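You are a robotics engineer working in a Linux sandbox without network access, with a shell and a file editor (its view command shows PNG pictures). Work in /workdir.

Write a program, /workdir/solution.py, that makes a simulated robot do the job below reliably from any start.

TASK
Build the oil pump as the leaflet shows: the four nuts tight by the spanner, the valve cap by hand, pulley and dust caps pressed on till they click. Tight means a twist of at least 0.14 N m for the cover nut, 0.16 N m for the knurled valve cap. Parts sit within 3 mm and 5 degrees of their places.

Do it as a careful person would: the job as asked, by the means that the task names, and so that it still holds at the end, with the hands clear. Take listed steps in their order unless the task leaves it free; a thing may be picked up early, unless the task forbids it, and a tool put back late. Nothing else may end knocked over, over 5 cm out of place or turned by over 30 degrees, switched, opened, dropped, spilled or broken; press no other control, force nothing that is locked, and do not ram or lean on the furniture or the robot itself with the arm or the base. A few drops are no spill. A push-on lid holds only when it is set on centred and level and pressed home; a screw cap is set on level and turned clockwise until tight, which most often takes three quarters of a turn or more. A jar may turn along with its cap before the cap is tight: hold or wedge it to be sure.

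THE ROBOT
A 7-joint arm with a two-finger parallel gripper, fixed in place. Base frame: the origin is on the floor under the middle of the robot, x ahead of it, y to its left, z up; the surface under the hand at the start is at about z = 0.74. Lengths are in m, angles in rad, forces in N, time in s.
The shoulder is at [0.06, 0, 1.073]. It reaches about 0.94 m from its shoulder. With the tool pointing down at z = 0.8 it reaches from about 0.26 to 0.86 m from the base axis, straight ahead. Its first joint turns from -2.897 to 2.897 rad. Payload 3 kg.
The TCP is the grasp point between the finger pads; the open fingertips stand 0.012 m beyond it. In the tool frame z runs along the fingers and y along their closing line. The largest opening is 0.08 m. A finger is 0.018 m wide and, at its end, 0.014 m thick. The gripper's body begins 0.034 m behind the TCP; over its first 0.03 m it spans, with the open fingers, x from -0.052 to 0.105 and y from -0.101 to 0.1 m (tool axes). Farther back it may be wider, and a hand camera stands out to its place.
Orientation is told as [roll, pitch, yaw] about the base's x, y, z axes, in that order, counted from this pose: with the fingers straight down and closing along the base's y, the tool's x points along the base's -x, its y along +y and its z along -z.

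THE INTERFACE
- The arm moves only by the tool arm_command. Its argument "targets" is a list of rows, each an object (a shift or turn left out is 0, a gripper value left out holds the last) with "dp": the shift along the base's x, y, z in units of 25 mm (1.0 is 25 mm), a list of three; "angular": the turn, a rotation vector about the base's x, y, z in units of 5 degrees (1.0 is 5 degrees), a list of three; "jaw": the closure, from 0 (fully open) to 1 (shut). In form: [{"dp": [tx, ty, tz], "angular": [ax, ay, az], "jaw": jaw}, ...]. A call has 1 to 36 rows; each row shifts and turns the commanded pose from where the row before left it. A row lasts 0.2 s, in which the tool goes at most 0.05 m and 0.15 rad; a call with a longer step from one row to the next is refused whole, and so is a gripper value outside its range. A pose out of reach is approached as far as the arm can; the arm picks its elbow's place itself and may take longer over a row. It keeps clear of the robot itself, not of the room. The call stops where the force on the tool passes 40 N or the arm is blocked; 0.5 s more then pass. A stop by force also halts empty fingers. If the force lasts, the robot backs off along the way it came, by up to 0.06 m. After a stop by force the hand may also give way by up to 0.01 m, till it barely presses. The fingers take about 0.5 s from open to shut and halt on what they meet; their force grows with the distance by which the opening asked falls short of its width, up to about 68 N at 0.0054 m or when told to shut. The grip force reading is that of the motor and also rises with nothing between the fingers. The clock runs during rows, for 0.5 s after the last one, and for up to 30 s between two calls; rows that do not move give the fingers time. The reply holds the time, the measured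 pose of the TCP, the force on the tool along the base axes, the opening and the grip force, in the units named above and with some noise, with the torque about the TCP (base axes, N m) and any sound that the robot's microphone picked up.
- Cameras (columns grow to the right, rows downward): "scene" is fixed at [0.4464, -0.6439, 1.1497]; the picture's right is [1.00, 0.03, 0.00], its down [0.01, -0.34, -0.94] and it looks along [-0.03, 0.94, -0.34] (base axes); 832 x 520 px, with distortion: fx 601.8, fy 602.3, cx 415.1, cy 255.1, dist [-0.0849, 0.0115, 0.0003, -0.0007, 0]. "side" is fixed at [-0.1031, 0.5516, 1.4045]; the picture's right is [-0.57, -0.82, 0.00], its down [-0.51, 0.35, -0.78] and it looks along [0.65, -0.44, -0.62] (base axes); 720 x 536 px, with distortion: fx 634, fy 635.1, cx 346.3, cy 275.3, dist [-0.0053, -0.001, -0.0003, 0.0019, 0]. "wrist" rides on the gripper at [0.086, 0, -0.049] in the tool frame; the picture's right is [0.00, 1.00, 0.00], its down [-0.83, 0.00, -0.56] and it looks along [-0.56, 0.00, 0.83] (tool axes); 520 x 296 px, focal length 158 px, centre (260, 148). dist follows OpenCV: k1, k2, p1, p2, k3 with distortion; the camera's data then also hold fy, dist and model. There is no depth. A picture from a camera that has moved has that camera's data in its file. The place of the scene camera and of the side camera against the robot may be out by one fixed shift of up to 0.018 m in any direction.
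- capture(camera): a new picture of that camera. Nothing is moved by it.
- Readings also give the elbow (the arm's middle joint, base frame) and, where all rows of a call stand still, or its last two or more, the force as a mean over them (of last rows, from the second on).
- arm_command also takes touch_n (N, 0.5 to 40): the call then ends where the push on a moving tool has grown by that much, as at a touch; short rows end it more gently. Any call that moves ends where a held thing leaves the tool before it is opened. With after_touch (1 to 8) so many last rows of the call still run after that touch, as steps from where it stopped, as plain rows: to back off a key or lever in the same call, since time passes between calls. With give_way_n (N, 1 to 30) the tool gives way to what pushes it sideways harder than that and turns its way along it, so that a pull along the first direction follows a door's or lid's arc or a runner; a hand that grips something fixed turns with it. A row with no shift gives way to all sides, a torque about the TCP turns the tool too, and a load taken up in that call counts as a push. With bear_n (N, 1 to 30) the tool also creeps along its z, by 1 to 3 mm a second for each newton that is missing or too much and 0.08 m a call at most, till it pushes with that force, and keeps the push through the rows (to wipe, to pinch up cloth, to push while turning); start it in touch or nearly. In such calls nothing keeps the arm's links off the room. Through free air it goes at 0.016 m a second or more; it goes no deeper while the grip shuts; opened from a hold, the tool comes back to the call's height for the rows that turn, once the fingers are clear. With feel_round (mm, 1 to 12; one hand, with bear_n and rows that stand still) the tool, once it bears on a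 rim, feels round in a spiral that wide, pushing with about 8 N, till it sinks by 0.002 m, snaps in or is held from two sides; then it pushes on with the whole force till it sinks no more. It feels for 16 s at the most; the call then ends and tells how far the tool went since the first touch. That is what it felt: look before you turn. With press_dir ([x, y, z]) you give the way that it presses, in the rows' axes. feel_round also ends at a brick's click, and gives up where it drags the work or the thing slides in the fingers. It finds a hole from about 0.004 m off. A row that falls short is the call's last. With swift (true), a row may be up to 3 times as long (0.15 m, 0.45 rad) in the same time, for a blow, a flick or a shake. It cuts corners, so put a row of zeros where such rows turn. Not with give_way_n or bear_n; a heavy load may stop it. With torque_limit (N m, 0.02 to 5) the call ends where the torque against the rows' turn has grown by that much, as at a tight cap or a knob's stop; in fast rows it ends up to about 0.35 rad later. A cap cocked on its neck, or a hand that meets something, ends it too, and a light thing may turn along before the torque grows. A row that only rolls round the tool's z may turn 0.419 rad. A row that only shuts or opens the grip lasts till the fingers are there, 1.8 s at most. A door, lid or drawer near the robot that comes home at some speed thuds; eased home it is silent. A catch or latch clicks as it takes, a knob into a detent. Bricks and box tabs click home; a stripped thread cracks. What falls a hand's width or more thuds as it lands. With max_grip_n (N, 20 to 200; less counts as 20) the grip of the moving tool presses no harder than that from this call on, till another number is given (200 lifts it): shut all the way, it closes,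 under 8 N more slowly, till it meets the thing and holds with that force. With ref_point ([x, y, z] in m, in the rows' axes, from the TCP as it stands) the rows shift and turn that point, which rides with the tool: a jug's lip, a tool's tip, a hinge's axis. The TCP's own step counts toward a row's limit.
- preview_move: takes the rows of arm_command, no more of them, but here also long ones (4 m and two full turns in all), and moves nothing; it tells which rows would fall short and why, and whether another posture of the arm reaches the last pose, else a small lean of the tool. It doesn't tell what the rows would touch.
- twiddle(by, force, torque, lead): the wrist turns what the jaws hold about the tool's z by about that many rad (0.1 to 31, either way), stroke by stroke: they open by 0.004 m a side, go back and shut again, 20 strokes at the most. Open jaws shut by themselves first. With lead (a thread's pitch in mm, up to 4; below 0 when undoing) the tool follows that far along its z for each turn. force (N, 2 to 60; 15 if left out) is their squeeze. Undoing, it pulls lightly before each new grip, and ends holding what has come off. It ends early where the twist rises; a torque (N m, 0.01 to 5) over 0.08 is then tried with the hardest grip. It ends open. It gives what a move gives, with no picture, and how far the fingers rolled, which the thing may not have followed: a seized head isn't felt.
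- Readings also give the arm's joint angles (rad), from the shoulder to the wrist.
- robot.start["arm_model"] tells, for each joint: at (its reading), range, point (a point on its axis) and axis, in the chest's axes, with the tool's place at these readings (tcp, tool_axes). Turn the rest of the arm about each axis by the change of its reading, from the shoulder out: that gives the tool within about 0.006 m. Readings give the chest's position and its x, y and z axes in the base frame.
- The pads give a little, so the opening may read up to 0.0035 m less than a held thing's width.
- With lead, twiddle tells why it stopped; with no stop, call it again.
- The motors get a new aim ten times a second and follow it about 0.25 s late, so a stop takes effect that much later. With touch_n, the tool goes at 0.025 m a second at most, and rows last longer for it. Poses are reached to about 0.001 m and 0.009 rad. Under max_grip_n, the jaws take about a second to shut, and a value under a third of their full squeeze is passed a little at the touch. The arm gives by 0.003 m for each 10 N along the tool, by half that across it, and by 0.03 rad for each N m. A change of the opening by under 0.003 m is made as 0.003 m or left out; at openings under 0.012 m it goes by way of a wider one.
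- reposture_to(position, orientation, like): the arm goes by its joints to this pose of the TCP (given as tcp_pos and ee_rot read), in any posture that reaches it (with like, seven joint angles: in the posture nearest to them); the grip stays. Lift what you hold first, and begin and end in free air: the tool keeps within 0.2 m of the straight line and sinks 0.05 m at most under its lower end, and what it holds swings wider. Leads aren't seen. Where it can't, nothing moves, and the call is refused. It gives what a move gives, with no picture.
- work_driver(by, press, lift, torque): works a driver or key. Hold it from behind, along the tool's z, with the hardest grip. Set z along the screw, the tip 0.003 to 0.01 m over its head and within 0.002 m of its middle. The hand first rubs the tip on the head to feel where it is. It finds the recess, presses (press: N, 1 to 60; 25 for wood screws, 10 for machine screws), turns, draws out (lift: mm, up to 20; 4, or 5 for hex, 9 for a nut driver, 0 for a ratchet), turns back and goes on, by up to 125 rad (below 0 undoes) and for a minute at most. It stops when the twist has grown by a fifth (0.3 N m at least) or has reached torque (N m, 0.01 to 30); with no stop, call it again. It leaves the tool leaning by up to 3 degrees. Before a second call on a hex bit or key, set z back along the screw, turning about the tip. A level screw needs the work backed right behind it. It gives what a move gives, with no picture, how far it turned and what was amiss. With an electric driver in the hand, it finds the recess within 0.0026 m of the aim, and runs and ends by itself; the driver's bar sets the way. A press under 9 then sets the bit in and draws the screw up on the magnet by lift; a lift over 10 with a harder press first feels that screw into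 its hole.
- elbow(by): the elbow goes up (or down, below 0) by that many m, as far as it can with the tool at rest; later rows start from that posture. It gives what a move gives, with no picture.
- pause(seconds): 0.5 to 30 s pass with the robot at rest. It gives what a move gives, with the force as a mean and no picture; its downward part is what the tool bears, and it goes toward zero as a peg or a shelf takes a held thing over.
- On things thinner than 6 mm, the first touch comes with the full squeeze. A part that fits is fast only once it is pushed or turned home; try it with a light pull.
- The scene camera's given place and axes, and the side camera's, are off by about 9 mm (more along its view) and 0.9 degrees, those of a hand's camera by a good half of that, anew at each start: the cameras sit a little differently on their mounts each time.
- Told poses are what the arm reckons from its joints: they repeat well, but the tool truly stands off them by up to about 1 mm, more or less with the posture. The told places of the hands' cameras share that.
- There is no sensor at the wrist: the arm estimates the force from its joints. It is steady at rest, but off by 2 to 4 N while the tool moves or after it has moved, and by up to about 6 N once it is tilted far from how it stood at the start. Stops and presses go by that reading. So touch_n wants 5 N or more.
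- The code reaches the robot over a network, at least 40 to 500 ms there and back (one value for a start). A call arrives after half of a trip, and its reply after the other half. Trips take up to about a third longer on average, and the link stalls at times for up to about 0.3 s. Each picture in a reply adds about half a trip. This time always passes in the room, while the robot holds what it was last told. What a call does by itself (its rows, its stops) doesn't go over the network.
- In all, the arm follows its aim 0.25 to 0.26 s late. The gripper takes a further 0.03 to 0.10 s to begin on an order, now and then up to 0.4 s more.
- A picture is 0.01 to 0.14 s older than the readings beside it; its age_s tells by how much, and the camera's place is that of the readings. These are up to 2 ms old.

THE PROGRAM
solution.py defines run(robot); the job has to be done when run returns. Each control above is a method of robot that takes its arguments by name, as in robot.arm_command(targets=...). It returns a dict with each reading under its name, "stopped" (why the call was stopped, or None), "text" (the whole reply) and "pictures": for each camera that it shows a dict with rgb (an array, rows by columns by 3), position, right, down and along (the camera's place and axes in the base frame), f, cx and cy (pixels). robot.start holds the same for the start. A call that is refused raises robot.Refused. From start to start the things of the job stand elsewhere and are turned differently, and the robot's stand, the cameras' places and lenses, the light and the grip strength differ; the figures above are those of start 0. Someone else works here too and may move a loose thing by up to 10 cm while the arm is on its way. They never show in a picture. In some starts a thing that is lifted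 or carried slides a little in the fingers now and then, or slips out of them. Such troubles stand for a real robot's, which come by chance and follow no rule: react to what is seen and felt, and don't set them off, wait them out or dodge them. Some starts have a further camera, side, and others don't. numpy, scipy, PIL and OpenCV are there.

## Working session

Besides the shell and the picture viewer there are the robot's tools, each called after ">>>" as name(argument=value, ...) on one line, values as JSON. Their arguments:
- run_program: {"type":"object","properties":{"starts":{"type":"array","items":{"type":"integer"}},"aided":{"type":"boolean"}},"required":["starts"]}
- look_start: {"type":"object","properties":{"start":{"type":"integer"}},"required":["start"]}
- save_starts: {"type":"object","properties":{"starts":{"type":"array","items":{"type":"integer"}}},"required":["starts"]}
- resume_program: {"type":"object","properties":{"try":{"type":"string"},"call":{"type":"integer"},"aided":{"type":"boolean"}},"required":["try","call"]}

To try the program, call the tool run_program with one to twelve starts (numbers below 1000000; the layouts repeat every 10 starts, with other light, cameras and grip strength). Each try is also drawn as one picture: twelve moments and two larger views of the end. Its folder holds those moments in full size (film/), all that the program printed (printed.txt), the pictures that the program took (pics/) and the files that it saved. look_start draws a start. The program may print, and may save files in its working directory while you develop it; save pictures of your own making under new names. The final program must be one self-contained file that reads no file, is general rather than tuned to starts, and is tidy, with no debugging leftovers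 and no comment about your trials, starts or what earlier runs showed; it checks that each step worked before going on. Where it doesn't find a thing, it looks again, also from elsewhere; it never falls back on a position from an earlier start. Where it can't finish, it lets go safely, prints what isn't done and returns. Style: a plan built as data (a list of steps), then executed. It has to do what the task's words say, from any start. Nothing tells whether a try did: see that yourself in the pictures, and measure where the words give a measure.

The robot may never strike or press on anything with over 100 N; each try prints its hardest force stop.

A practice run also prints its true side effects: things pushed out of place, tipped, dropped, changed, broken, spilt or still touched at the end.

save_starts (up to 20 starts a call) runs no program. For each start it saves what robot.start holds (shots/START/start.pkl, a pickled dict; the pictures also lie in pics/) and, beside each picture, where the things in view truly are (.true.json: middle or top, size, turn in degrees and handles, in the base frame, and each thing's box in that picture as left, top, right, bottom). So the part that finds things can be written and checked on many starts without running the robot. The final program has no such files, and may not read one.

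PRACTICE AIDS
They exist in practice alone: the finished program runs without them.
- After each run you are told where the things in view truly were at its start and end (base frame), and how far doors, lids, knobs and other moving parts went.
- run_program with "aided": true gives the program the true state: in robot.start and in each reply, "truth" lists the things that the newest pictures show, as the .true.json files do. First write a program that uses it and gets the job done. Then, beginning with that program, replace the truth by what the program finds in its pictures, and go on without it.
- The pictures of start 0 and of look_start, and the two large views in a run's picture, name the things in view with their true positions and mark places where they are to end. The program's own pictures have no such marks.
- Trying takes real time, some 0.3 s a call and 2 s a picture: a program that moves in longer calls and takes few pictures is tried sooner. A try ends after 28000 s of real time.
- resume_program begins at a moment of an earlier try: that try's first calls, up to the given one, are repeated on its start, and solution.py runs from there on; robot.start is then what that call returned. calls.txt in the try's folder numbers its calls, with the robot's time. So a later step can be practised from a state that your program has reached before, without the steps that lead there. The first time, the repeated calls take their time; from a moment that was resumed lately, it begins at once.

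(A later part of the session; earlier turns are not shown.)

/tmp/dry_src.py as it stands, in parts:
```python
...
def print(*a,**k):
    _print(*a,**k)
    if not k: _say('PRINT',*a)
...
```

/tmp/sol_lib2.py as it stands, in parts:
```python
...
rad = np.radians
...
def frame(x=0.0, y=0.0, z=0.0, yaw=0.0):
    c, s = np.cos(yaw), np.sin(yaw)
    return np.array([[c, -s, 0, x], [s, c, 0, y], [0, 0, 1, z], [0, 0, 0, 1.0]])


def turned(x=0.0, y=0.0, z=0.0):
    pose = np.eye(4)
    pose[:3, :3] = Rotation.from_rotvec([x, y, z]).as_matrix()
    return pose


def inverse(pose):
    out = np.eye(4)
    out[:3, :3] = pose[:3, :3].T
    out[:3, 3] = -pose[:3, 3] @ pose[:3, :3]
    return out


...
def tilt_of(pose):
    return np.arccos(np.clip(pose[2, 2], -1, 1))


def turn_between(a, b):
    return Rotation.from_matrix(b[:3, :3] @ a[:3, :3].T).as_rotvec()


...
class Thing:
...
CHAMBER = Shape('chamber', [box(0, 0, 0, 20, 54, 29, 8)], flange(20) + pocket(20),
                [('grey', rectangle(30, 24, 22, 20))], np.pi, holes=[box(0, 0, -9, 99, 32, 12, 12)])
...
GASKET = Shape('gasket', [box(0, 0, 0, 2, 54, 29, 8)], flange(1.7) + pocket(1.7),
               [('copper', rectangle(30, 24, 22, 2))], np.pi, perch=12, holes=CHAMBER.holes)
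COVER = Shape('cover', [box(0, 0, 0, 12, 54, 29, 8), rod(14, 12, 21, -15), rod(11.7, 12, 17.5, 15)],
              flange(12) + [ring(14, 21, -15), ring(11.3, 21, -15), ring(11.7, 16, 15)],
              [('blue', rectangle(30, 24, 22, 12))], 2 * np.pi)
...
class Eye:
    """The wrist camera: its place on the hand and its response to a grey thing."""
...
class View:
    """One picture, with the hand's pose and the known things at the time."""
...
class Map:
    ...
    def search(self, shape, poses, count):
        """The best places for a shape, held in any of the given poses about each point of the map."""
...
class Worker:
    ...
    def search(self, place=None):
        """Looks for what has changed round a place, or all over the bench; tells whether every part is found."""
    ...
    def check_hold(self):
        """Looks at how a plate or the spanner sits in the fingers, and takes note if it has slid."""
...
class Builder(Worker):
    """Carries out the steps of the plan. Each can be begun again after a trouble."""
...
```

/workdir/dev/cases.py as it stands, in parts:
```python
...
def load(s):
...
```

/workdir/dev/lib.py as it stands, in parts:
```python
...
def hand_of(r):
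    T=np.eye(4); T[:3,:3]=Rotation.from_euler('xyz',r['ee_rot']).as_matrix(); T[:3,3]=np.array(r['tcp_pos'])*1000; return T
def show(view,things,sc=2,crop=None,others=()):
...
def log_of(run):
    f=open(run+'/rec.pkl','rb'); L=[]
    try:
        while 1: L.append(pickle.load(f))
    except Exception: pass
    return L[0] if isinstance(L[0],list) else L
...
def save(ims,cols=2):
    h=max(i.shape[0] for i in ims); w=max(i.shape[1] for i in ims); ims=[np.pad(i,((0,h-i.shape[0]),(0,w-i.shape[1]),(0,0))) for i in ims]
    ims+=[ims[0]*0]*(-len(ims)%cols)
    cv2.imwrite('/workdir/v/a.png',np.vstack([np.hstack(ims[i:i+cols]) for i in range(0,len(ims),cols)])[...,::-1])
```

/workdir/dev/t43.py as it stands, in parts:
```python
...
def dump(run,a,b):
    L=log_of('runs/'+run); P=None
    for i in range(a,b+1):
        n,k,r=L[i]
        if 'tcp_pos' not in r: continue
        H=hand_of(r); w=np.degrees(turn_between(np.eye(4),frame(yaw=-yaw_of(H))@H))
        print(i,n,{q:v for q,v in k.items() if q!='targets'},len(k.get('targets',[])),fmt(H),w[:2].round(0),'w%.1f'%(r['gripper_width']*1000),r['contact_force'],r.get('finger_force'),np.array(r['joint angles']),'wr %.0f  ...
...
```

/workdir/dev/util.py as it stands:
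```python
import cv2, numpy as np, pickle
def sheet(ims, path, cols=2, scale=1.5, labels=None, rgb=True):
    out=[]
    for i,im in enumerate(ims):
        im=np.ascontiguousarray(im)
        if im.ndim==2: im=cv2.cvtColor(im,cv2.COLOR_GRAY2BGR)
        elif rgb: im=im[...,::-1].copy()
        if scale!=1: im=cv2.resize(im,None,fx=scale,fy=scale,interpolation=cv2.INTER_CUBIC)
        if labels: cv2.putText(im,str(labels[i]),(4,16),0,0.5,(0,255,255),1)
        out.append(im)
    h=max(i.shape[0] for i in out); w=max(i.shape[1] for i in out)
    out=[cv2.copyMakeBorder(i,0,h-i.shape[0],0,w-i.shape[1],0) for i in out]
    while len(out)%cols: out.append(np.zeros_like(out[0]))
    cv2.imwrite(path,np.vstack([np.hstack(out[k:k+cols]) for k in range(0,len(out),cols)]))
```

View /workdir/v/a.png

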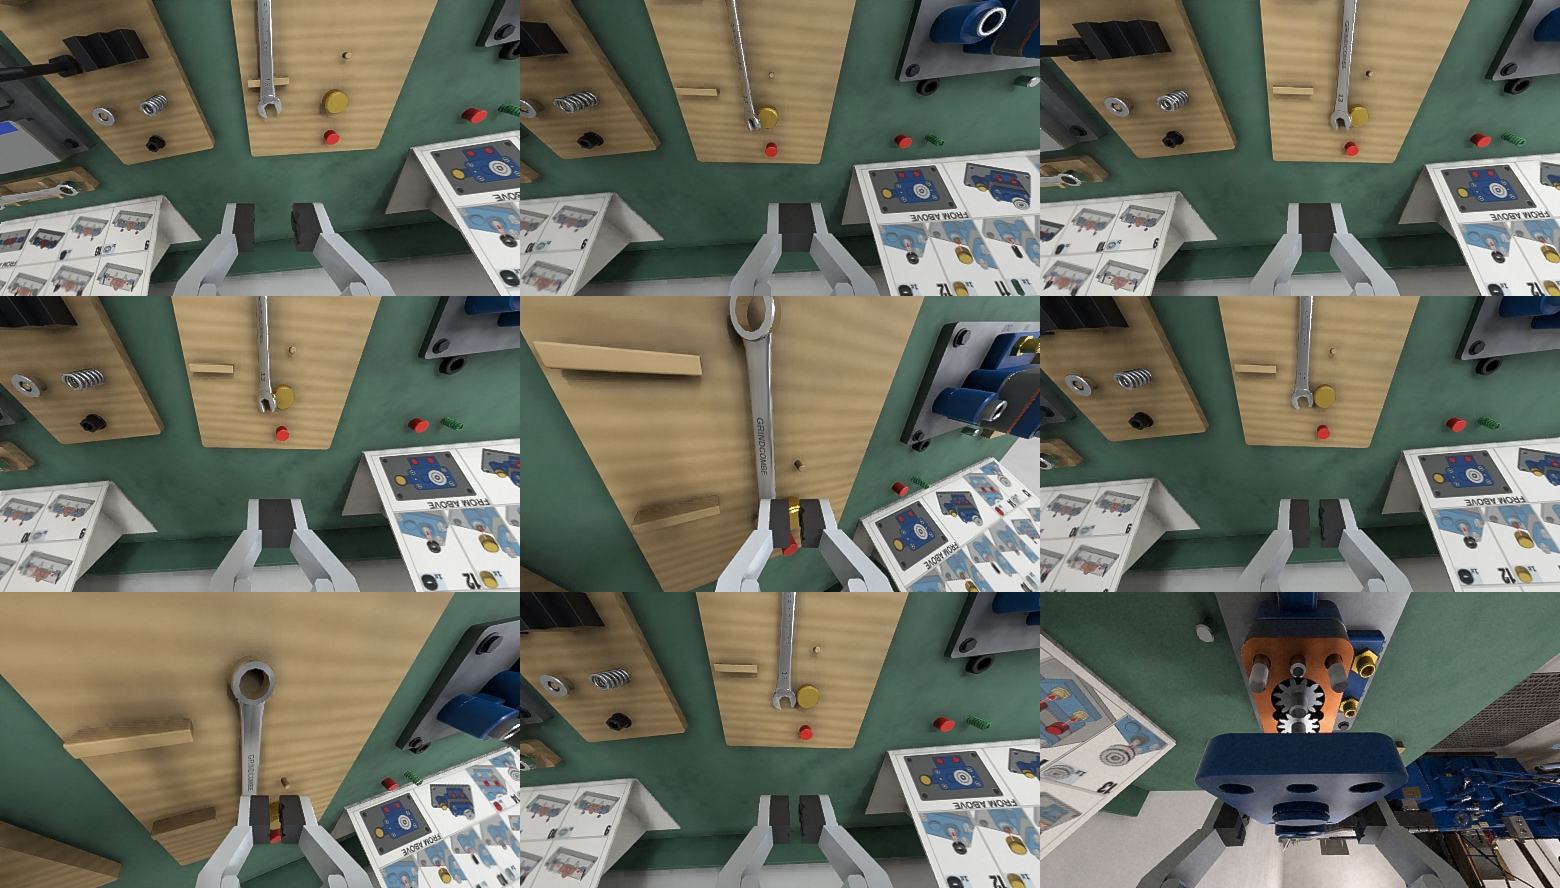

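```bash
cd /workdir && cat > dev/t47.py <<'E'
from lib import *
import re
def parse(s):
    p=s.strip('()').split('|'); x,y,z=map(float,p[0].split(',')); T=frame(x,y,z,rad(float(p[1])))
    return T@turned(*rad([float(a) for a in p[2].split(',')]),0) if len(p)>2 else T
if not os.path.exists('dev/inhand.pkl'):
    D=[]
    for d in sorted(glob.glob('runs/047_*')+glob.glob('runs/051_*')):
        run=d[5:]; k=-1; rows=[]
        for l in open(d+'/dbg.txt'):
            m=re.search(r'\] == (\d+)',l)
            if m: k=int(m[1])
            m=re.search(r'took .* hold (\S+)',l)
            if m: hold=m[1]
            m=re.search(r'\[(\d+) t\d+\] hold seen .* TRUE in hand (\[.*?\]) dyaw \S+ tilt (\d+)',l)
            if m and k in (6,9,10) and int(m[3])<3: rows.append((k,int(m[1]),parse(hold),eval(m[2])))
        if not rows: continue
        S=pickle.load(open(d+'/state_6.pkl','rb')); L=log_of(d)
        for k,c,h,e in rows: D.append((run,k,c,h,e,S['mount'],S['white'],L[c][2]['png'],L[c][2]['lens'],hand_of(L[c-1][2]),L[c-1][2]['gripper_width']*1000))
    pickle.dump(D,open('dev/inhand.pkl','wb'))
D=pickle.load(open('dev/inhand.pkl','rb'))
ims=[]
for run,k,c,h,e,M,W,png,lens,H,w in D:
    sh={6:CHAMBER,9:GASKET,10:COVER}[k]
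    if len(sys.argv)>1 and sh.name not in sys.argv[1:]: continue
    v=View(Eye(M,W),dict(lens,rgb=cv2.imdecode(png,1)),H,w); out=[]
    true=frame(e[0]*(abs(e[0])>2))@h
    for off in (0,-6.5,5,-3):
        b=Builder.__new__(Builder); b.look=lambda:v; b.held=Thing(sh,H@h); b.hold=frame(off)@true
        s=b.check_hold(); err=inverse(H)@s.pose; out.append(f"{(err-true)[0,3]:5.1f},{(err-true)[2,3]:4.1f},{np.degrees(turn_between(true,err)[1]):4.1f}|{s.score:.2f}|{(b.hold-true)[0,3]:4.1f}")
        if off==0: ims.append(show(v,[s],1))
    print(run,sh.name,np.degrees(tilt_of(h)).round(),e,*out)
save(ims[:12],3)
E
python3 dev/t47.py cover
```

```text
047_start44 cover 0.0 [-1.2, -0.3, -0.6]   0.3,-0.1, 0.0|0.60| 0.0   0.3,-0.1, 0.0|0.60| 0.3   0.3,-0.1, 0.0|0.60| 0.3   0.3,-0.1, 0.0|0.60| 0.3
047_start45 cover 22.0 [-0.6, 0.3, 0.6]   2.1, 2.0,10.6|0.35| 0.0  -0.0, 0.1, 0.1|0.35|-6.5  10.3,-1.9, 9.9|0.45| 5.0   1.5, 2.3,10.4|0.35|-3.0
047_start47 cover 12.0 [-0.8, 0.5, -0.0]  -0.7, 0.3,-0.2|0.50| 0.0  -0.7, 0.3,-0.2|0.50|-6.5  -0.7, 0.3,-0.1|0.50| 5.0  -0.7, 0.3,-0.1|0.50|-3.0
047_start49 cover 12.0 [-0.4, -0.2, -1.3]   1.1,-0.9,-0.0|0.48| 0.0   0.1,-0.4, 0.1|0.46|-6.5   1.1,-0.9,-0.0|0.48| 5.0   1.1,-0.9,-0.0|0.48|-3.0
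047_start500 cover 0.0 [-0.3, -0.0, -0.3]   0.1, 0.2, 0.3|0.56| 0.0   0.1, 0.2, 0.3|0.56|-6.5   0.0, 0.2, 0.3|0.56| 5.0   0.1, 0.2, 0.3|0.56|-3.0
051_start50 cover 0.0 [0.5, -0.1, -0.6]   1.0,-0.6,-0.4|0.57| 0.0   0.6,-0.3,-0.2|0.56|-6.5   1.0,-0.5,-0.4|0.56| 5.0   0.9,-0.4,-0.3|0.56|-3.0
051_start51 cover 22.0 [-0.2, -0.5, 0.1]   2.4, 1.5,10.8|0.43| 0.0   0.3,-0.3, 0.4|0.34|-6.5   6.2,-0.3,10.6|0.47| 5.0   1.9, 1.7,10.9|0.42|-3.0
051_start52 cover 0.0 [0.4, -0.6, -0.3]   0.7,-0.3, 0.0|0.53| 0.0   0.6,-0.2, 0.0|0.53|-6.5   0.7,-0.3, 0.0|0.53| 5.0   0.5,-0.2, 0.1|0.53|-3.0
051_start53 cover 22.0 [-0.1, -0.0, 0.4]   1.5,-3.8,10.8|0.57| 0.0  -7.0, 0.5,11.3|0.55|-6.5   9.5,-0.9,10.2|0.56| 5.0   0.5,-3.3,10.8|0.61| 0.5
051_start54 cover 12.0 [0.1, 0.0, -0.2]   0.0, 0.1,-0.1|0.53| 0.0  -0.2, 0.2, 0.0|0.54|-6.5  -0.2, 0.2,-0.0|0.53| 5.0  -0.1, 0.2,-0.0|0.53|-3.0
051_start55 cover 22.0 [0.2, -0.2, 0.2]   3.8, 1.4,10.1|0.36| 0.0  -0.2,-0.2, 0.8|0.26|-6.5   5.7,-3.3,11.3|0.46| 5.0  -5.0, 2.7,10.8|0.69|-5.0
051_start56 cover 12.0 [0.9, 0.6, 0.2]   0.8,-0.6, 0.0|0.47| 0.0   0.3,-0.3, 0.1|0.46|-6.5   0.8,-0.6, 0.0|0.47| 5.0   0.8,-0.6, 0.0|0.47|-3.0
051_start57 cover 12.0 [0.6, -0.1, -0.0]   0.3,-0.1, 0.0|0.48| 0.0   0.3,-0.0, 0.1|0.48|-6.5   0.3,-0.0, 0.1|0.48| 5.0   0.8,-0.4,-0.1|0.48|-3.0
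051_start58 cover 12.0 [-0.2, -0.8, -0.9]   0.2,-0.7, 0.2|0.52| 0.0   0.1,-0.7, 0.2|0.52|-6.5  -0.1,-0.6, 0.1|0.52| 5.0   0.4,-0.9, 0.1|0.48|-3.0
051_start59 cover 22.0 [-7.2, 0.4, -0.4]   5.1, 3.2,10.5|0.41| 0.0   0.9, 3.3, 9.2|0.41|-6.5  10.6, 1.6, 9.9|0.45| 5.0  -0.6, 3.8, 9.4|0.46|-3.0
051_start59 cover 10.0 [-0.3, -0.0, 0.4]   0.2,-0.3, 0.2|0.50| 0.0   0.1,-0.2, 0.2|0.50|-6.5   0.1,-0.2, 0.2|0.50| 5.0   0.2,-0.3, 0.2|0.50|-3.0
051_start59 cover 12.0 [0.2, 0.1, 0.3]   0.8,-0.6,-0.1|0.47| 0.0   0.6,-0.5,-0.1|0.46|-6.5   0.4,-0.4, 0.0|0.45| 5.0   0.5,-0.5,-0.0|0.46|-3.0
```

View /workdir/v/a.png

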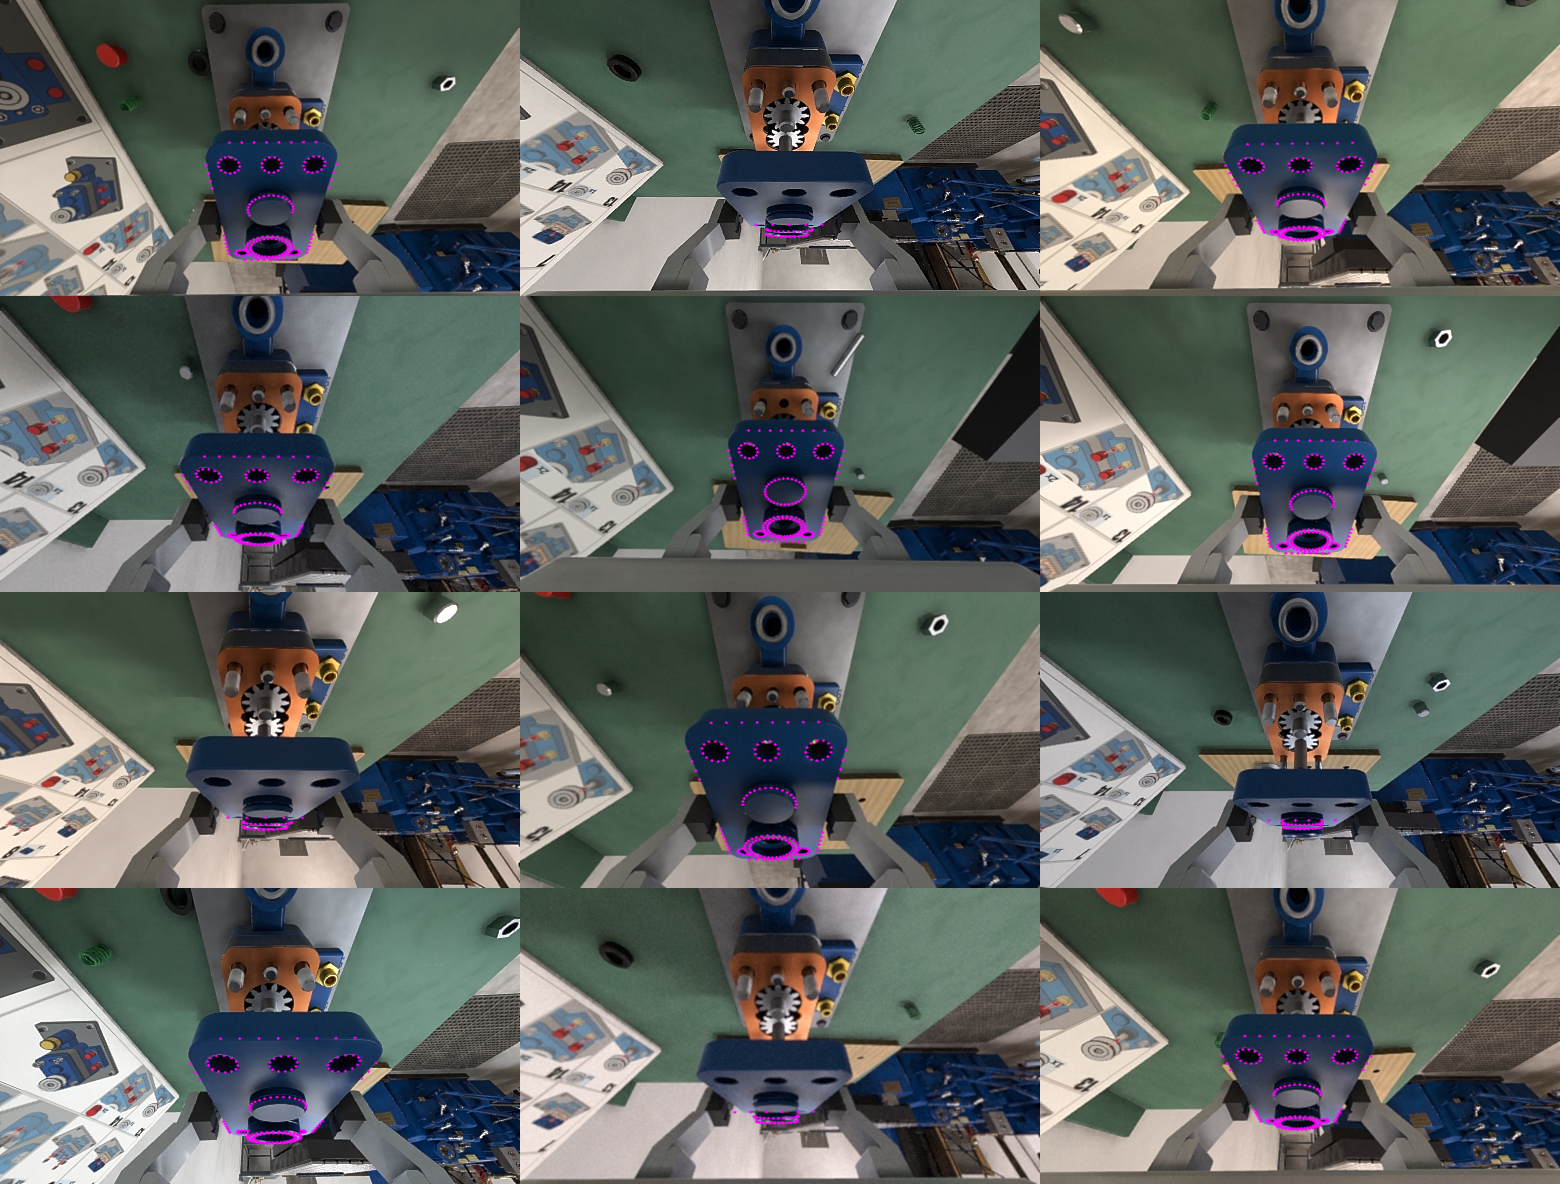

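```bash
cd /workdir && wc -l src/*.py && cat src/i_plan.py src/h_job.py
```

```text
   72 src/a_geometry.py
  237 src/b_shapes.py
  333 src/c_eye.py
  135 src/d_arm.py
  198 src/e_bench.py
  156 src/f_grips.py
  328 src/g_hand.py
  355 src/h_job.py
   49 src/i_plan.py
 1863 total
# ---------------------------------------------------------------- the plan

PLAN = [
    Step('look round', Builder.look_round),
    Step('move parts out of the corners of the pump', Builder.clear_pump),
    *[Step('set in a bush', Builder.set_in, BUSH, (x, 0), 22, 40, 31) for x in (-15, 15)],
    *[Step('set in a dowel', Builder.set_in, DOWEL, (x, 0), 28, 40, 28) for x in (-42, 42)],
    Step('set on the chamber', Builder.set_in, CHAMBER, (0, 0), 40, 83, 40, period=180),
    Step('set in the long gear', Builder.set_in, LONG_GEAR, (-15, 0), 27, 62, 27),
    Step('set in the short gear', Builder.set_in, SHORT_GEAR, (15, 0), 27, 62, 27, period=30),
    Step('lay on the gasket', Builder.set_in, GASKET, (0, 0), 60, 105, 64.5, period=180),
    Step('set on the cover', Builder.set_in, COVER, (0, 0), 62, 105, 62, period=360),
    *[Step('run down a nut', Builder.run_down, NUT, stud, 74.3, 83, 81.2, twist=45) for stud in STUDS],
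    Step('take the spanner', Builder.take_spanner, SPANNER),
    *[Step('tighten a nut', Builder.tighten, place=stud) for stud in STUDS],
    Step('put the spanner back', Builder.return_spanner),
    Step('set in the piston', Builder.set_in, PISTON, VALVE, 20, 53, 45.5),
    Step('set in the spring', Builder.set_in, SPRING, VALVE, 36, 53, 40),
    Step('screw on the valve cap', Builder.screw_cap, VALVE_CAP, VALVE, 46, 59, 50.5, twist=45),
    Step('set in the shaft seal', Builder.set_in, SEAL, (-15, 0), 78, 105, 80),
    Step('press on the pulley', Builder.press_on, PULLEY, (-15, 0), 90, 105, 90),
    *[Step('press on a dust cap', Builder.press_on, DUST_CAP, port, 29, 38, 29) for port in PORTS],
]
TRIES = 4


def carry_out(builder, step):
    """Tries a step till it is done, and tells whether it is."""
    builder.arm.sounds.clear()
    for attempt in range(TRIES):
        try:
            if attempt:
                builder.recover(step)
            step.action(builder, step)
            return True
        except (Trouble, builder.robot.Refused) as trouble:
            print(f'{step.name}: {trouble}')
    return False


def run(robot):
    builder = Builder(robot, PLAN)
    for number, step in enumerate(PLAN):
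        if not carry_out(builder, step):
            print('not done:', ', '.join(step.name for step in PLAN[number:][:1]))
            break
    else:
        print('the pump is built')
    builder.stand_clear()
# ---------------------------------------------------------------- building

NUT_PITCH, CAP_PITCH = 1.25, 1.5
NUT_TORQUE, CAP_TORQUE = 0.7, 0.5   # N m as the arm reads them, its own friction included
JAW_HEIGHT = 80.0


def jaw_path(lead=0.0):
    """Poses of the open jaw against a nut: one tip lands just past a corner, then the jaw swings on."""
    tip = [frame(x, y, 0, rad(degrees)) @ frame(-10.4, -6.75) for x, y, degrees in (
        (-12, 8.2, -14), (lead - 2.8, 8.2, -14), (lead - 2.8, 5.5, -14), (lead - 2.8, 5.5, -1), (0.5, 5.8, -1))]
    return tip + [frame(-1)]


class Builder(Worker):
    """Carries out the steps of the plan. Each can be begun again after a trouble."""

    def __init__(self, robot, plan):
        super().__init__(robot, plan)
        self.astray = None          # a part that has left the fingers and has not been seen since
        self.spanner_rest = None

    def built_at(self, step, shape):
        place = self.bench.on_pump(*step.place)
        return next((thing for thing in self.bench.built if thing.shape is shape and apart(thing.pose, place) < 5), None)

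    def goal_of(self, step):
        """Where a part is let go; the second gear is turned so that its teeth fall between the first's."""
        goal = self.bench.on_pump(*step.place, step.release)
        if step.shape is SHORT_GEAR:
            mate = next(thing for thing in self.bench.built if thing.shape is LONG_GEAR)
            goal = goal @ frame(yaw=rad(15) - yaw_of(inverse(goal) @ mate.pose))
        return goal

    def hemmed_in(self):
        """The loose parts that will be out of the hand's reach once the pump has grown."""
        later, found = Bench(self.bench.pump), []
        later.fixed = self.bench.fixed
        for step in self.plan:
            if step.seat:
                found += [thing for thing in self.bench.loose if thing.shape is step.shape and thing not in found
                          and apart(thing.pose, later.pump.pose) < 130
                          and not sound_grasp(later, thing, step, later.on_pump(*step.place, step.release))]
                later.built.append(Thing(step.shape, later.on_pump(*step.place, step.seat)))
        return found

    def clear_pump(self, step):
        for _ in range(8):
            things = self.hemmed_in()
            if not things:
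                return
            self.watch_pump()
            views = self.visit(things[0])
            if views:
                self.set_free(things[0], views)

    def fetch(self, step, goal):
        """Takes up the step's part by a grasp that suits a goal; returns the goal as it is to be turned."""
        self.watch_pump()
        for _ in range(6):
            thing, views = self.find(step.shape)
            choice = sound_grasp(self.bench, thing, step, goal)
            if choice:
                self.take(thing, views, choice[0])
                return choice[1]
            self.set_free(thing, views)
        raise Trouble(f'there is no good hold on the {step.shape.name}')

    def bring(self, step):
        """Fetches the step's part and holds it just over its place; returns the hand's pose for letting go."""
        goal, over = self.fetch(step, self.goal_of(step)), frame(z=step.entry - step.release + 4)
        self.move(frame(z=8) @ over @ goal @ inverse(self.hold))
        self.check_hold()
        self.arm.settle(over @ goal @ inverse(self.hold))
        return goal @ inverse(self.hold)

    def lower(self, goal, slack=1.5, step=2.5):
        """Lowers the hand to a goal, feeling round for the hole wherever the part catches."""
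        arm, depth = self.arm, goal[2, 3]
        for _ in range(5):
            if arm.go(goal, step=step, touch_n=6, loaded=True) or arm.height < depth + slack:
                return True
            caught = arm.height
            arm.bear(8, rest=3, feel_round=2)
            if arm.height < depth + slack or arm.height > caught - 1:
                break
            goal = at_height(arm.aim, depth)
        return arm.height < depth + slack

    def mesh(self, goal):
        """Turns a gear that sits on the other's teeth to and fro till it drops."""
        for degrees in (5, -10, 15, -20, 25, -30):
            self.arm.go(frame(z=1) @ self.arm.aim, frame(z=1) @ self.arm.aim @ frame(yaw=rad(degrees)), loaded=True)
            if self.arm.go(at_height(self.arm.aim, goal[2, 3]), step=2.5, touch_n=6, loaded=True):
                break
            if self.arm.height < goal[2, 3] + 1.5:
                break
        return self.arm.height < goal[2, 3] + 1.5

    def seated(self, step, thing):
        """Looks twice at a step's place. Tells whether the part is in its seat, or else fits it where it has stuck."""
        seat, others = self.bench.on_pump(*step.place, step.seat), self.bench.besides(thing)
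        height = max(seat[2, 3] + thing.shape.height, BENCH + step.entry) + 40
        views = [self.look_at(seat, height, back) for back in (86, 25)]
        thing.pose, thing.askew = frame(*seat[:3, 3], yaw_of(thing.pose)), False
        refit(views, thing, others, up=2, spins=4)
        if thing.score > 0.45 and apart(thing.pose, seat) < 2.5 and thing.pose[2, 3] < seat[2, 3] + 3:
            thing.pose[:3, 3] = seat[:3, 3]
            return True
        thing.askew = True
        guesses = [Thing(thing.shape, frame(*seat[:2, 3], BENCH + z, yaw_of(thing.pose))) for z in span(step.seat, step.entry, 2)]
        seen = best_fit(views, guesses, leeway(thing), others)
        thing.pose, thing.score = seen.pose, seen.score
        return False

    def leave_in_place(self, step):
        self.astray = self.let_go()
        if not self.seated(step, self.astray):
            raise Trouble(f'the {step.shape.name} is not in its place')
        self.bench.built.append(self.astray)
        self.astray = None

    def set_in(self, step):
        if self.built_at(step, step.shape):
            return
        goal = self.bring(step)
        if not self.lower(goal) and not (step.shape is SHORT_GEAR and self.mesh(goal)):
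            raise Trouble(f'the {step.shape.name} does not go in')
        self.leave_in_place(step)

    def press_on(self, step):
        if self.built_at(step, step.shape):
            return
        goal = self.bring(step)
        self.lower(goal, slack=step.entry - step.release - 3, step=1.5)
        for force in (10, 15, 20, 25, 30):
            if not self.clicked():
                self.arm.bear(force)
        if not self.clicked():
            raise Trouble(f'the {step.shape.name} did not click')
        self.leave_in_place(step)

    def clicked(self):
        return any('snap' in sound or 'click' in sound for sound in self.arm.sounds)

    def start_thread(self, step, pitch):
        """Sets a part on its thread, gives it a first short turn and tries it with a light pull."""
        arm, goal, angle = self.arm, self.bring(step), rad(step.twist)
        drop = pitch * angle / (2 * np.pi)
        for feel in (0, 2, 3):
            arm.go(frame(z=-3) @ goal, step=1.2, touch_n=6, loaded=True)
            if feel or arm.height > goal[2, 3] + 2.5:
                arm.bear(8, rest=3, feel_round=feel or 2)
            axis = frame(*(arm.pose @ self.hold)[:3, 3])
            arm.go(axis @ frame(z=-drop, yaw=-angle) @ inverse(axis) @ arm.pose, loaded=True)
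            on = arm.pose
            if not arm.go(frame(z=6) @ on, step=1, touch_n=6, loaded=True) and arm.height < on[2, 3] + 2:
                arm.go(on, loaded=True)
                thing = self.let_go()
                thing.pose = frame(*self.bench.on_pump(*step.place, step.release - drop)[:3, 3], yaw_of(thing.pose))
                self.bench.built.append(thing)
                return thing
            arm.settle(frame(z=step.entry - step.release + 4) @ goal)
        raise Trouble(f'the {step.shape.name} does not take the thread')

    def window(self, axis, thing):
        """The widest range of turns, from high to low, in which the open hand has room on an upright axis."""
        middle = bearing(axis) + np.pi / 4
        yaws = middle + rad(np.arange(150, -151, -3))
        free = self.bench.room([frame(*axis[:3, 3], yaw) for yaw in yaws], hand_points(GRIPS[thing.shape].opening), thing) > 1.8
        ends = np.flatnonzero(np.diff(np.r_[0, free, 0])).reshape(-1, 2)
        if not len(ends):
            raise Trouble('the fingers have no room to turn')
        first, last = max(ends, key=lambda run: min(run[1] - run[0], 80) - abs(run.mean() - 50) / 100)
        return yaws[first], yaws[last - 1]

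    def wind(self, thing, heights, depth, pitch, period, force, **options):
        """Turns a part clockwise stroke by stroke down to a depth; tells whether it was stopped before."""
        arm, grip = self.arm, GRIPS[thing.shape]
        axes = [frame(*thing.pose[:2, 3], BENCH + height) for height in heights]
        windows = [(*self.window(frame(z=-pitch / 2) @ axis, thing), axis) for axis in axes]
        high, low, axis = max(windows, key=lambda window: (window[0] - window[1]) // rad(70))
        yaw, lead = yaw_of(thing.pose) + np.pi / 2, pitch / (2 * np.pi)
        for stroke in range(60):
            start = high - (high - yaw) % period
            sweep = np.clip((thing.pose[2, 3] - BENCH - depth) / lead, 0, min(start - low, np.pi))
            pose = frame(*axis[:3, 3], start)
            if stroke == 0:
                self.move(frame(z=22) @ pose, grip.opening)
                arm.settle(frame(z=10) @ pose, 0.5)
                arm.go(pose, step=4, touch_n=7)
            else:
                arm.go(pose, width=grip.opening, turn=0.4)
            if arm.stopped:
                raise Trouble(f'the fingers met something at the {thing.shape.name}')
            arm.go(width=0, max_grip_n=force, loaded=True)
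            if arm.width < grip.width - 3.2:
                self.bench.built.remove(thing)
                self.astray = thing
                raise Trouble(f'the {thing.shape.name} is not on its thread')
            arm.go(pose @ frame(z=-lead * sweep, yaw=-sweep), loaded=True, **options)
            yaw = yaw_of(arm.pose) if arm.stopped else start - sweep
            thing.pose = frame(*thing.pose[:3, 3] - [0, 0, lead * ((start - yaw + 0.1) % (2 * np.pi) - 0.1)], yaw - np.pi / 2)
            if arm.stopped or thing.pose[2, 3] < BENCH + depth + 0.005:
                break
        stopped = arm.stopped
        arm.go(width=grip.opening, rest=1)
        arm.rise(20)
        return bool(stopped)

    def run_down(self, step):
        """Runs a nut down its stud by hand, short of the cover."""
        nut = self.built_at(step, NUT) or self.start_thread(step, NUT_PITCH)
        self.wind(nut, (89.5, 93.8), step.seat, NUT_PITCH, rad(60), 20, turn=0.4)
        if not self.seated(step, nut):
            raise Trouble('the nut has not gone down')

    def screw_cap(self, step):
        """Turns the valve cap by hand till it is tight."""
        cap = self.built_at(step, VALVE_CAP) or self.start_thread(step, CAP_PITCH)
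        tight = self.wind(cap, (63.0,), step.seat - CAP_PITCH, CAP_PITCH, 1e-6, 200, turn=0.12, torque_limit=CAP_TORQUE)
        if not tight or cap.pose[2, 3] > BENCH + step.seat + CAP_PITCH / 4 or not self.seated(step, cap):
            raise Trouble('the valve cap did not come tight')

    def take_spanner(self, step=None):
        if self.spanner_rest is None:
            self.spanner_rest = self.find(SPANNER)[0].pose.copy()
        if not self.held:
            self.fetch(Step('take the spanner', None, SPANNER, period=360), self.spanner_rest)

    def with_jaw(self, jaw):
        """The hand's pose that puts the spanner's open jaw at a pose."""
        return jaw @ inverse(JAW) @ inverse(self.hold)

    def sight_nut(self, nut):
        """Looks past the spanner at how a nut is turned."""
        view = self.look_at(nut.pose, nut.pose[2, 3] + 55, 75, 35)
        guesses = [Thing(NUT, nut.pose @ frame(yaw=rad(degrees))) for degrees in range(0, 60, 10)]
        seen = best_fit([view], guesses, (0.5, 0.5, 0.5, 0, 0, 0.2), self.bench.besides(nut))
        if seen.score > 0.5:
            nut.pose = frame(*nut.pose[:3, 3], yaw_of(seen.pose))
        return seen

    def choose_corner(self, nut):
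        """The corner of a nut from which the spanner can go on and turn farthest, and how far."""
        points, best = self.outline(self.arm.width), (0, None, 0)
        x, y, _ = carry(inverse(self.hold @ JAW), points).T
        points = points[(x < 9) | (np.hypot(x, y) > 15)]
        sweeps = rad(np.arange(0, 271, 6))
        for k in range(6):
            corner = frame(*nut.pose[:2, 3], BENCH + JAW_HEIGHT, yaw_of(nut.pose) + rad(30 + 60 * k))
            on = self.bench.effort([self.with_jaw(corner @ pose) for pose in jaw_path()], points, nut)
            round_ = [self.bench.effort([self.with_jaw(corner @ frame(yaw=-sweep) @ frame(back)) for sweep in sweeps], points, nut)
                      for back in (-1, -16)]
            free = np.cumprod(np.maximum(*round_) < 4).sum()
            if on.max() < 4 and free > best[0]:
                best = free, corner, sweeps[free - 1]
        if best[0] < 6:
            raise Trouble('the spanner has no room at the nut')
        return best[1:]

    def twist_on(self, nut):
        """The torque with which a nut holds against the clockwise turn."""
        lever = (self.arm.pose[:3, 3] - nut.pose[:3, 3]) / 1000
        return self.arm.torque[2] + np.cross(lever, self.arm.force)[2]

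    def fit_spanner(self, nut, lead):
        """Slides the open jaw onto a nut; returns where it sits and how far it can turn."""
        self.sight_nut(nut)
        corner, room = self.choose_corner(nut)
        first, *path = [corner @ pose for pose in jaw_path(lead)]
        self.move(frame(z=20) @ self.with_jaw(first))
        self.check_hold()
        if abs(self.hold[0, 3]) > 16 or tilt_of(self.hold) > rad(15):
            raise Trouble('the spanner has slid too far in the fingers')
        self.arm.settle(self.with_jaw(first), 0.8)
        for jaw in path:
            self.arm.go(self.with_jaw(jaw), step=2.5, turn=0.04, rest=2, loaded=True)
            if np.linalg.norm(self.arm.force) > 9:
                self.arm.go(self.with_jaw(first), step=3, loaded=True)
                self.arm.rise(20)
                return corner, 0
        return corner, room

    def tighten(self, step):
        arm, nut = self.arm, self.built_at(step, NUT)
        leads = [0.0, 0.5, -0.5]
        self.take_spanner()
        for _ in range(14):
            corner, room = self.fit_spanner(nut, leads[0])
            if not room:
                leads.append(leads.pop(0))
                continue
            twists = [0.0, 0.0]
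            for sweep in np.arange(rad(6), room + 0.01, rad(6)):
                arm.go(self.with_jaw(corner @ frame(yaw=-sweep) @ frame(-1)), turn=0.06, rest=2, loaded=True)
                twists.append(self.twist_on(nut))
                if np.mean(twists[-3:]) > NUT_TORQUE:
                    break
            eased = corner @ frame(yaw=rad(5) - sweep)
            nut.pose = frame(*nut.pose[:3, 3], yaw_of(eased) - rad(30))
            arm.go(self.with_jaw(eased @ frame(-1)), turn=0.05, loaded=True)
            arm.go(self.with_jaw(eased @ frame(-16)), step=3)
            arm.rise(20)
            if np.mean(twists[-3:]) > NUT_TORQUE:
                return
        raise Trouble('the nut does not come tight')

    def return_spanner(self, step=None):
        self.take_spanner()
        spanner = self.set_down(self.spanner_rest)
        spanner.pose, spanner.askew = self.spanner_rest.copy(), False
        if not self.visit(spanner):
            raise Trouble('the spanner is not in its place')

    def recover(self, step):
        """Gets the hand empty and clear after a trouble, and looks for what it has lost."""
        if self.held and self.arm.width < self.arm.least_width:
            self.astray = self.release()
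        if 'out of reach' in self.arm.stopped:
            self.arm.straighten()
        if self.held:
            self.return_spanner() if self.held.shape is SPANNER else self.put_down()
            return
        self.arm.rise(25)
        thing, self.astray = self.astray, None
        if thing and not self.account_for(thing, step):
            self.search()

    def account_for(self, thing, step):
        """Looks for a part near where it left the fingers, also in its seat; tells whether every part is found."""
        bench, seat = self.bench, self.bench.on_pump(*step.place)
        self.search(thing.pose)
        there = [found for found in bench.loose if found.shape is thing.shape and apart(found.pose, seat) < 4]
        if step.seat and thing.shape is step.shape and (there or thing.shape in self.missing() and apart(thing.pose, seat) < 25):
            thing = there[0] if there else thing
            home = self.seated(step, thing) and (step.action is Builder.set_in or self.clicked())
            bench.loose = [other for other in bench.loose if other is not thing]
            thing.askew = not home
            if home or there or thing.score > 0.7:
                (bench.built if home else bench.loose).append(thing)
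        return not self.missing()

    def stand_clear(self):
        """Leaves whatever is in the hand on the bench and lifts the hand away."""
        for _ in range(2):
            try:
                if self.held and self.arm.width >= self.arm.least_width:
                    self.return_spanner() if self.held.shape is SPANNER else self.put_down()
            except (Trouble, self.robot.Refused) as trouble:
                print(trouble)
        self.arm.least_width = -np.inf
        self.arm.go(at_height(self.arm.aim, BENCH + 220), within_reach(at_height(self.arm.aim, BENCH + 220)))
```

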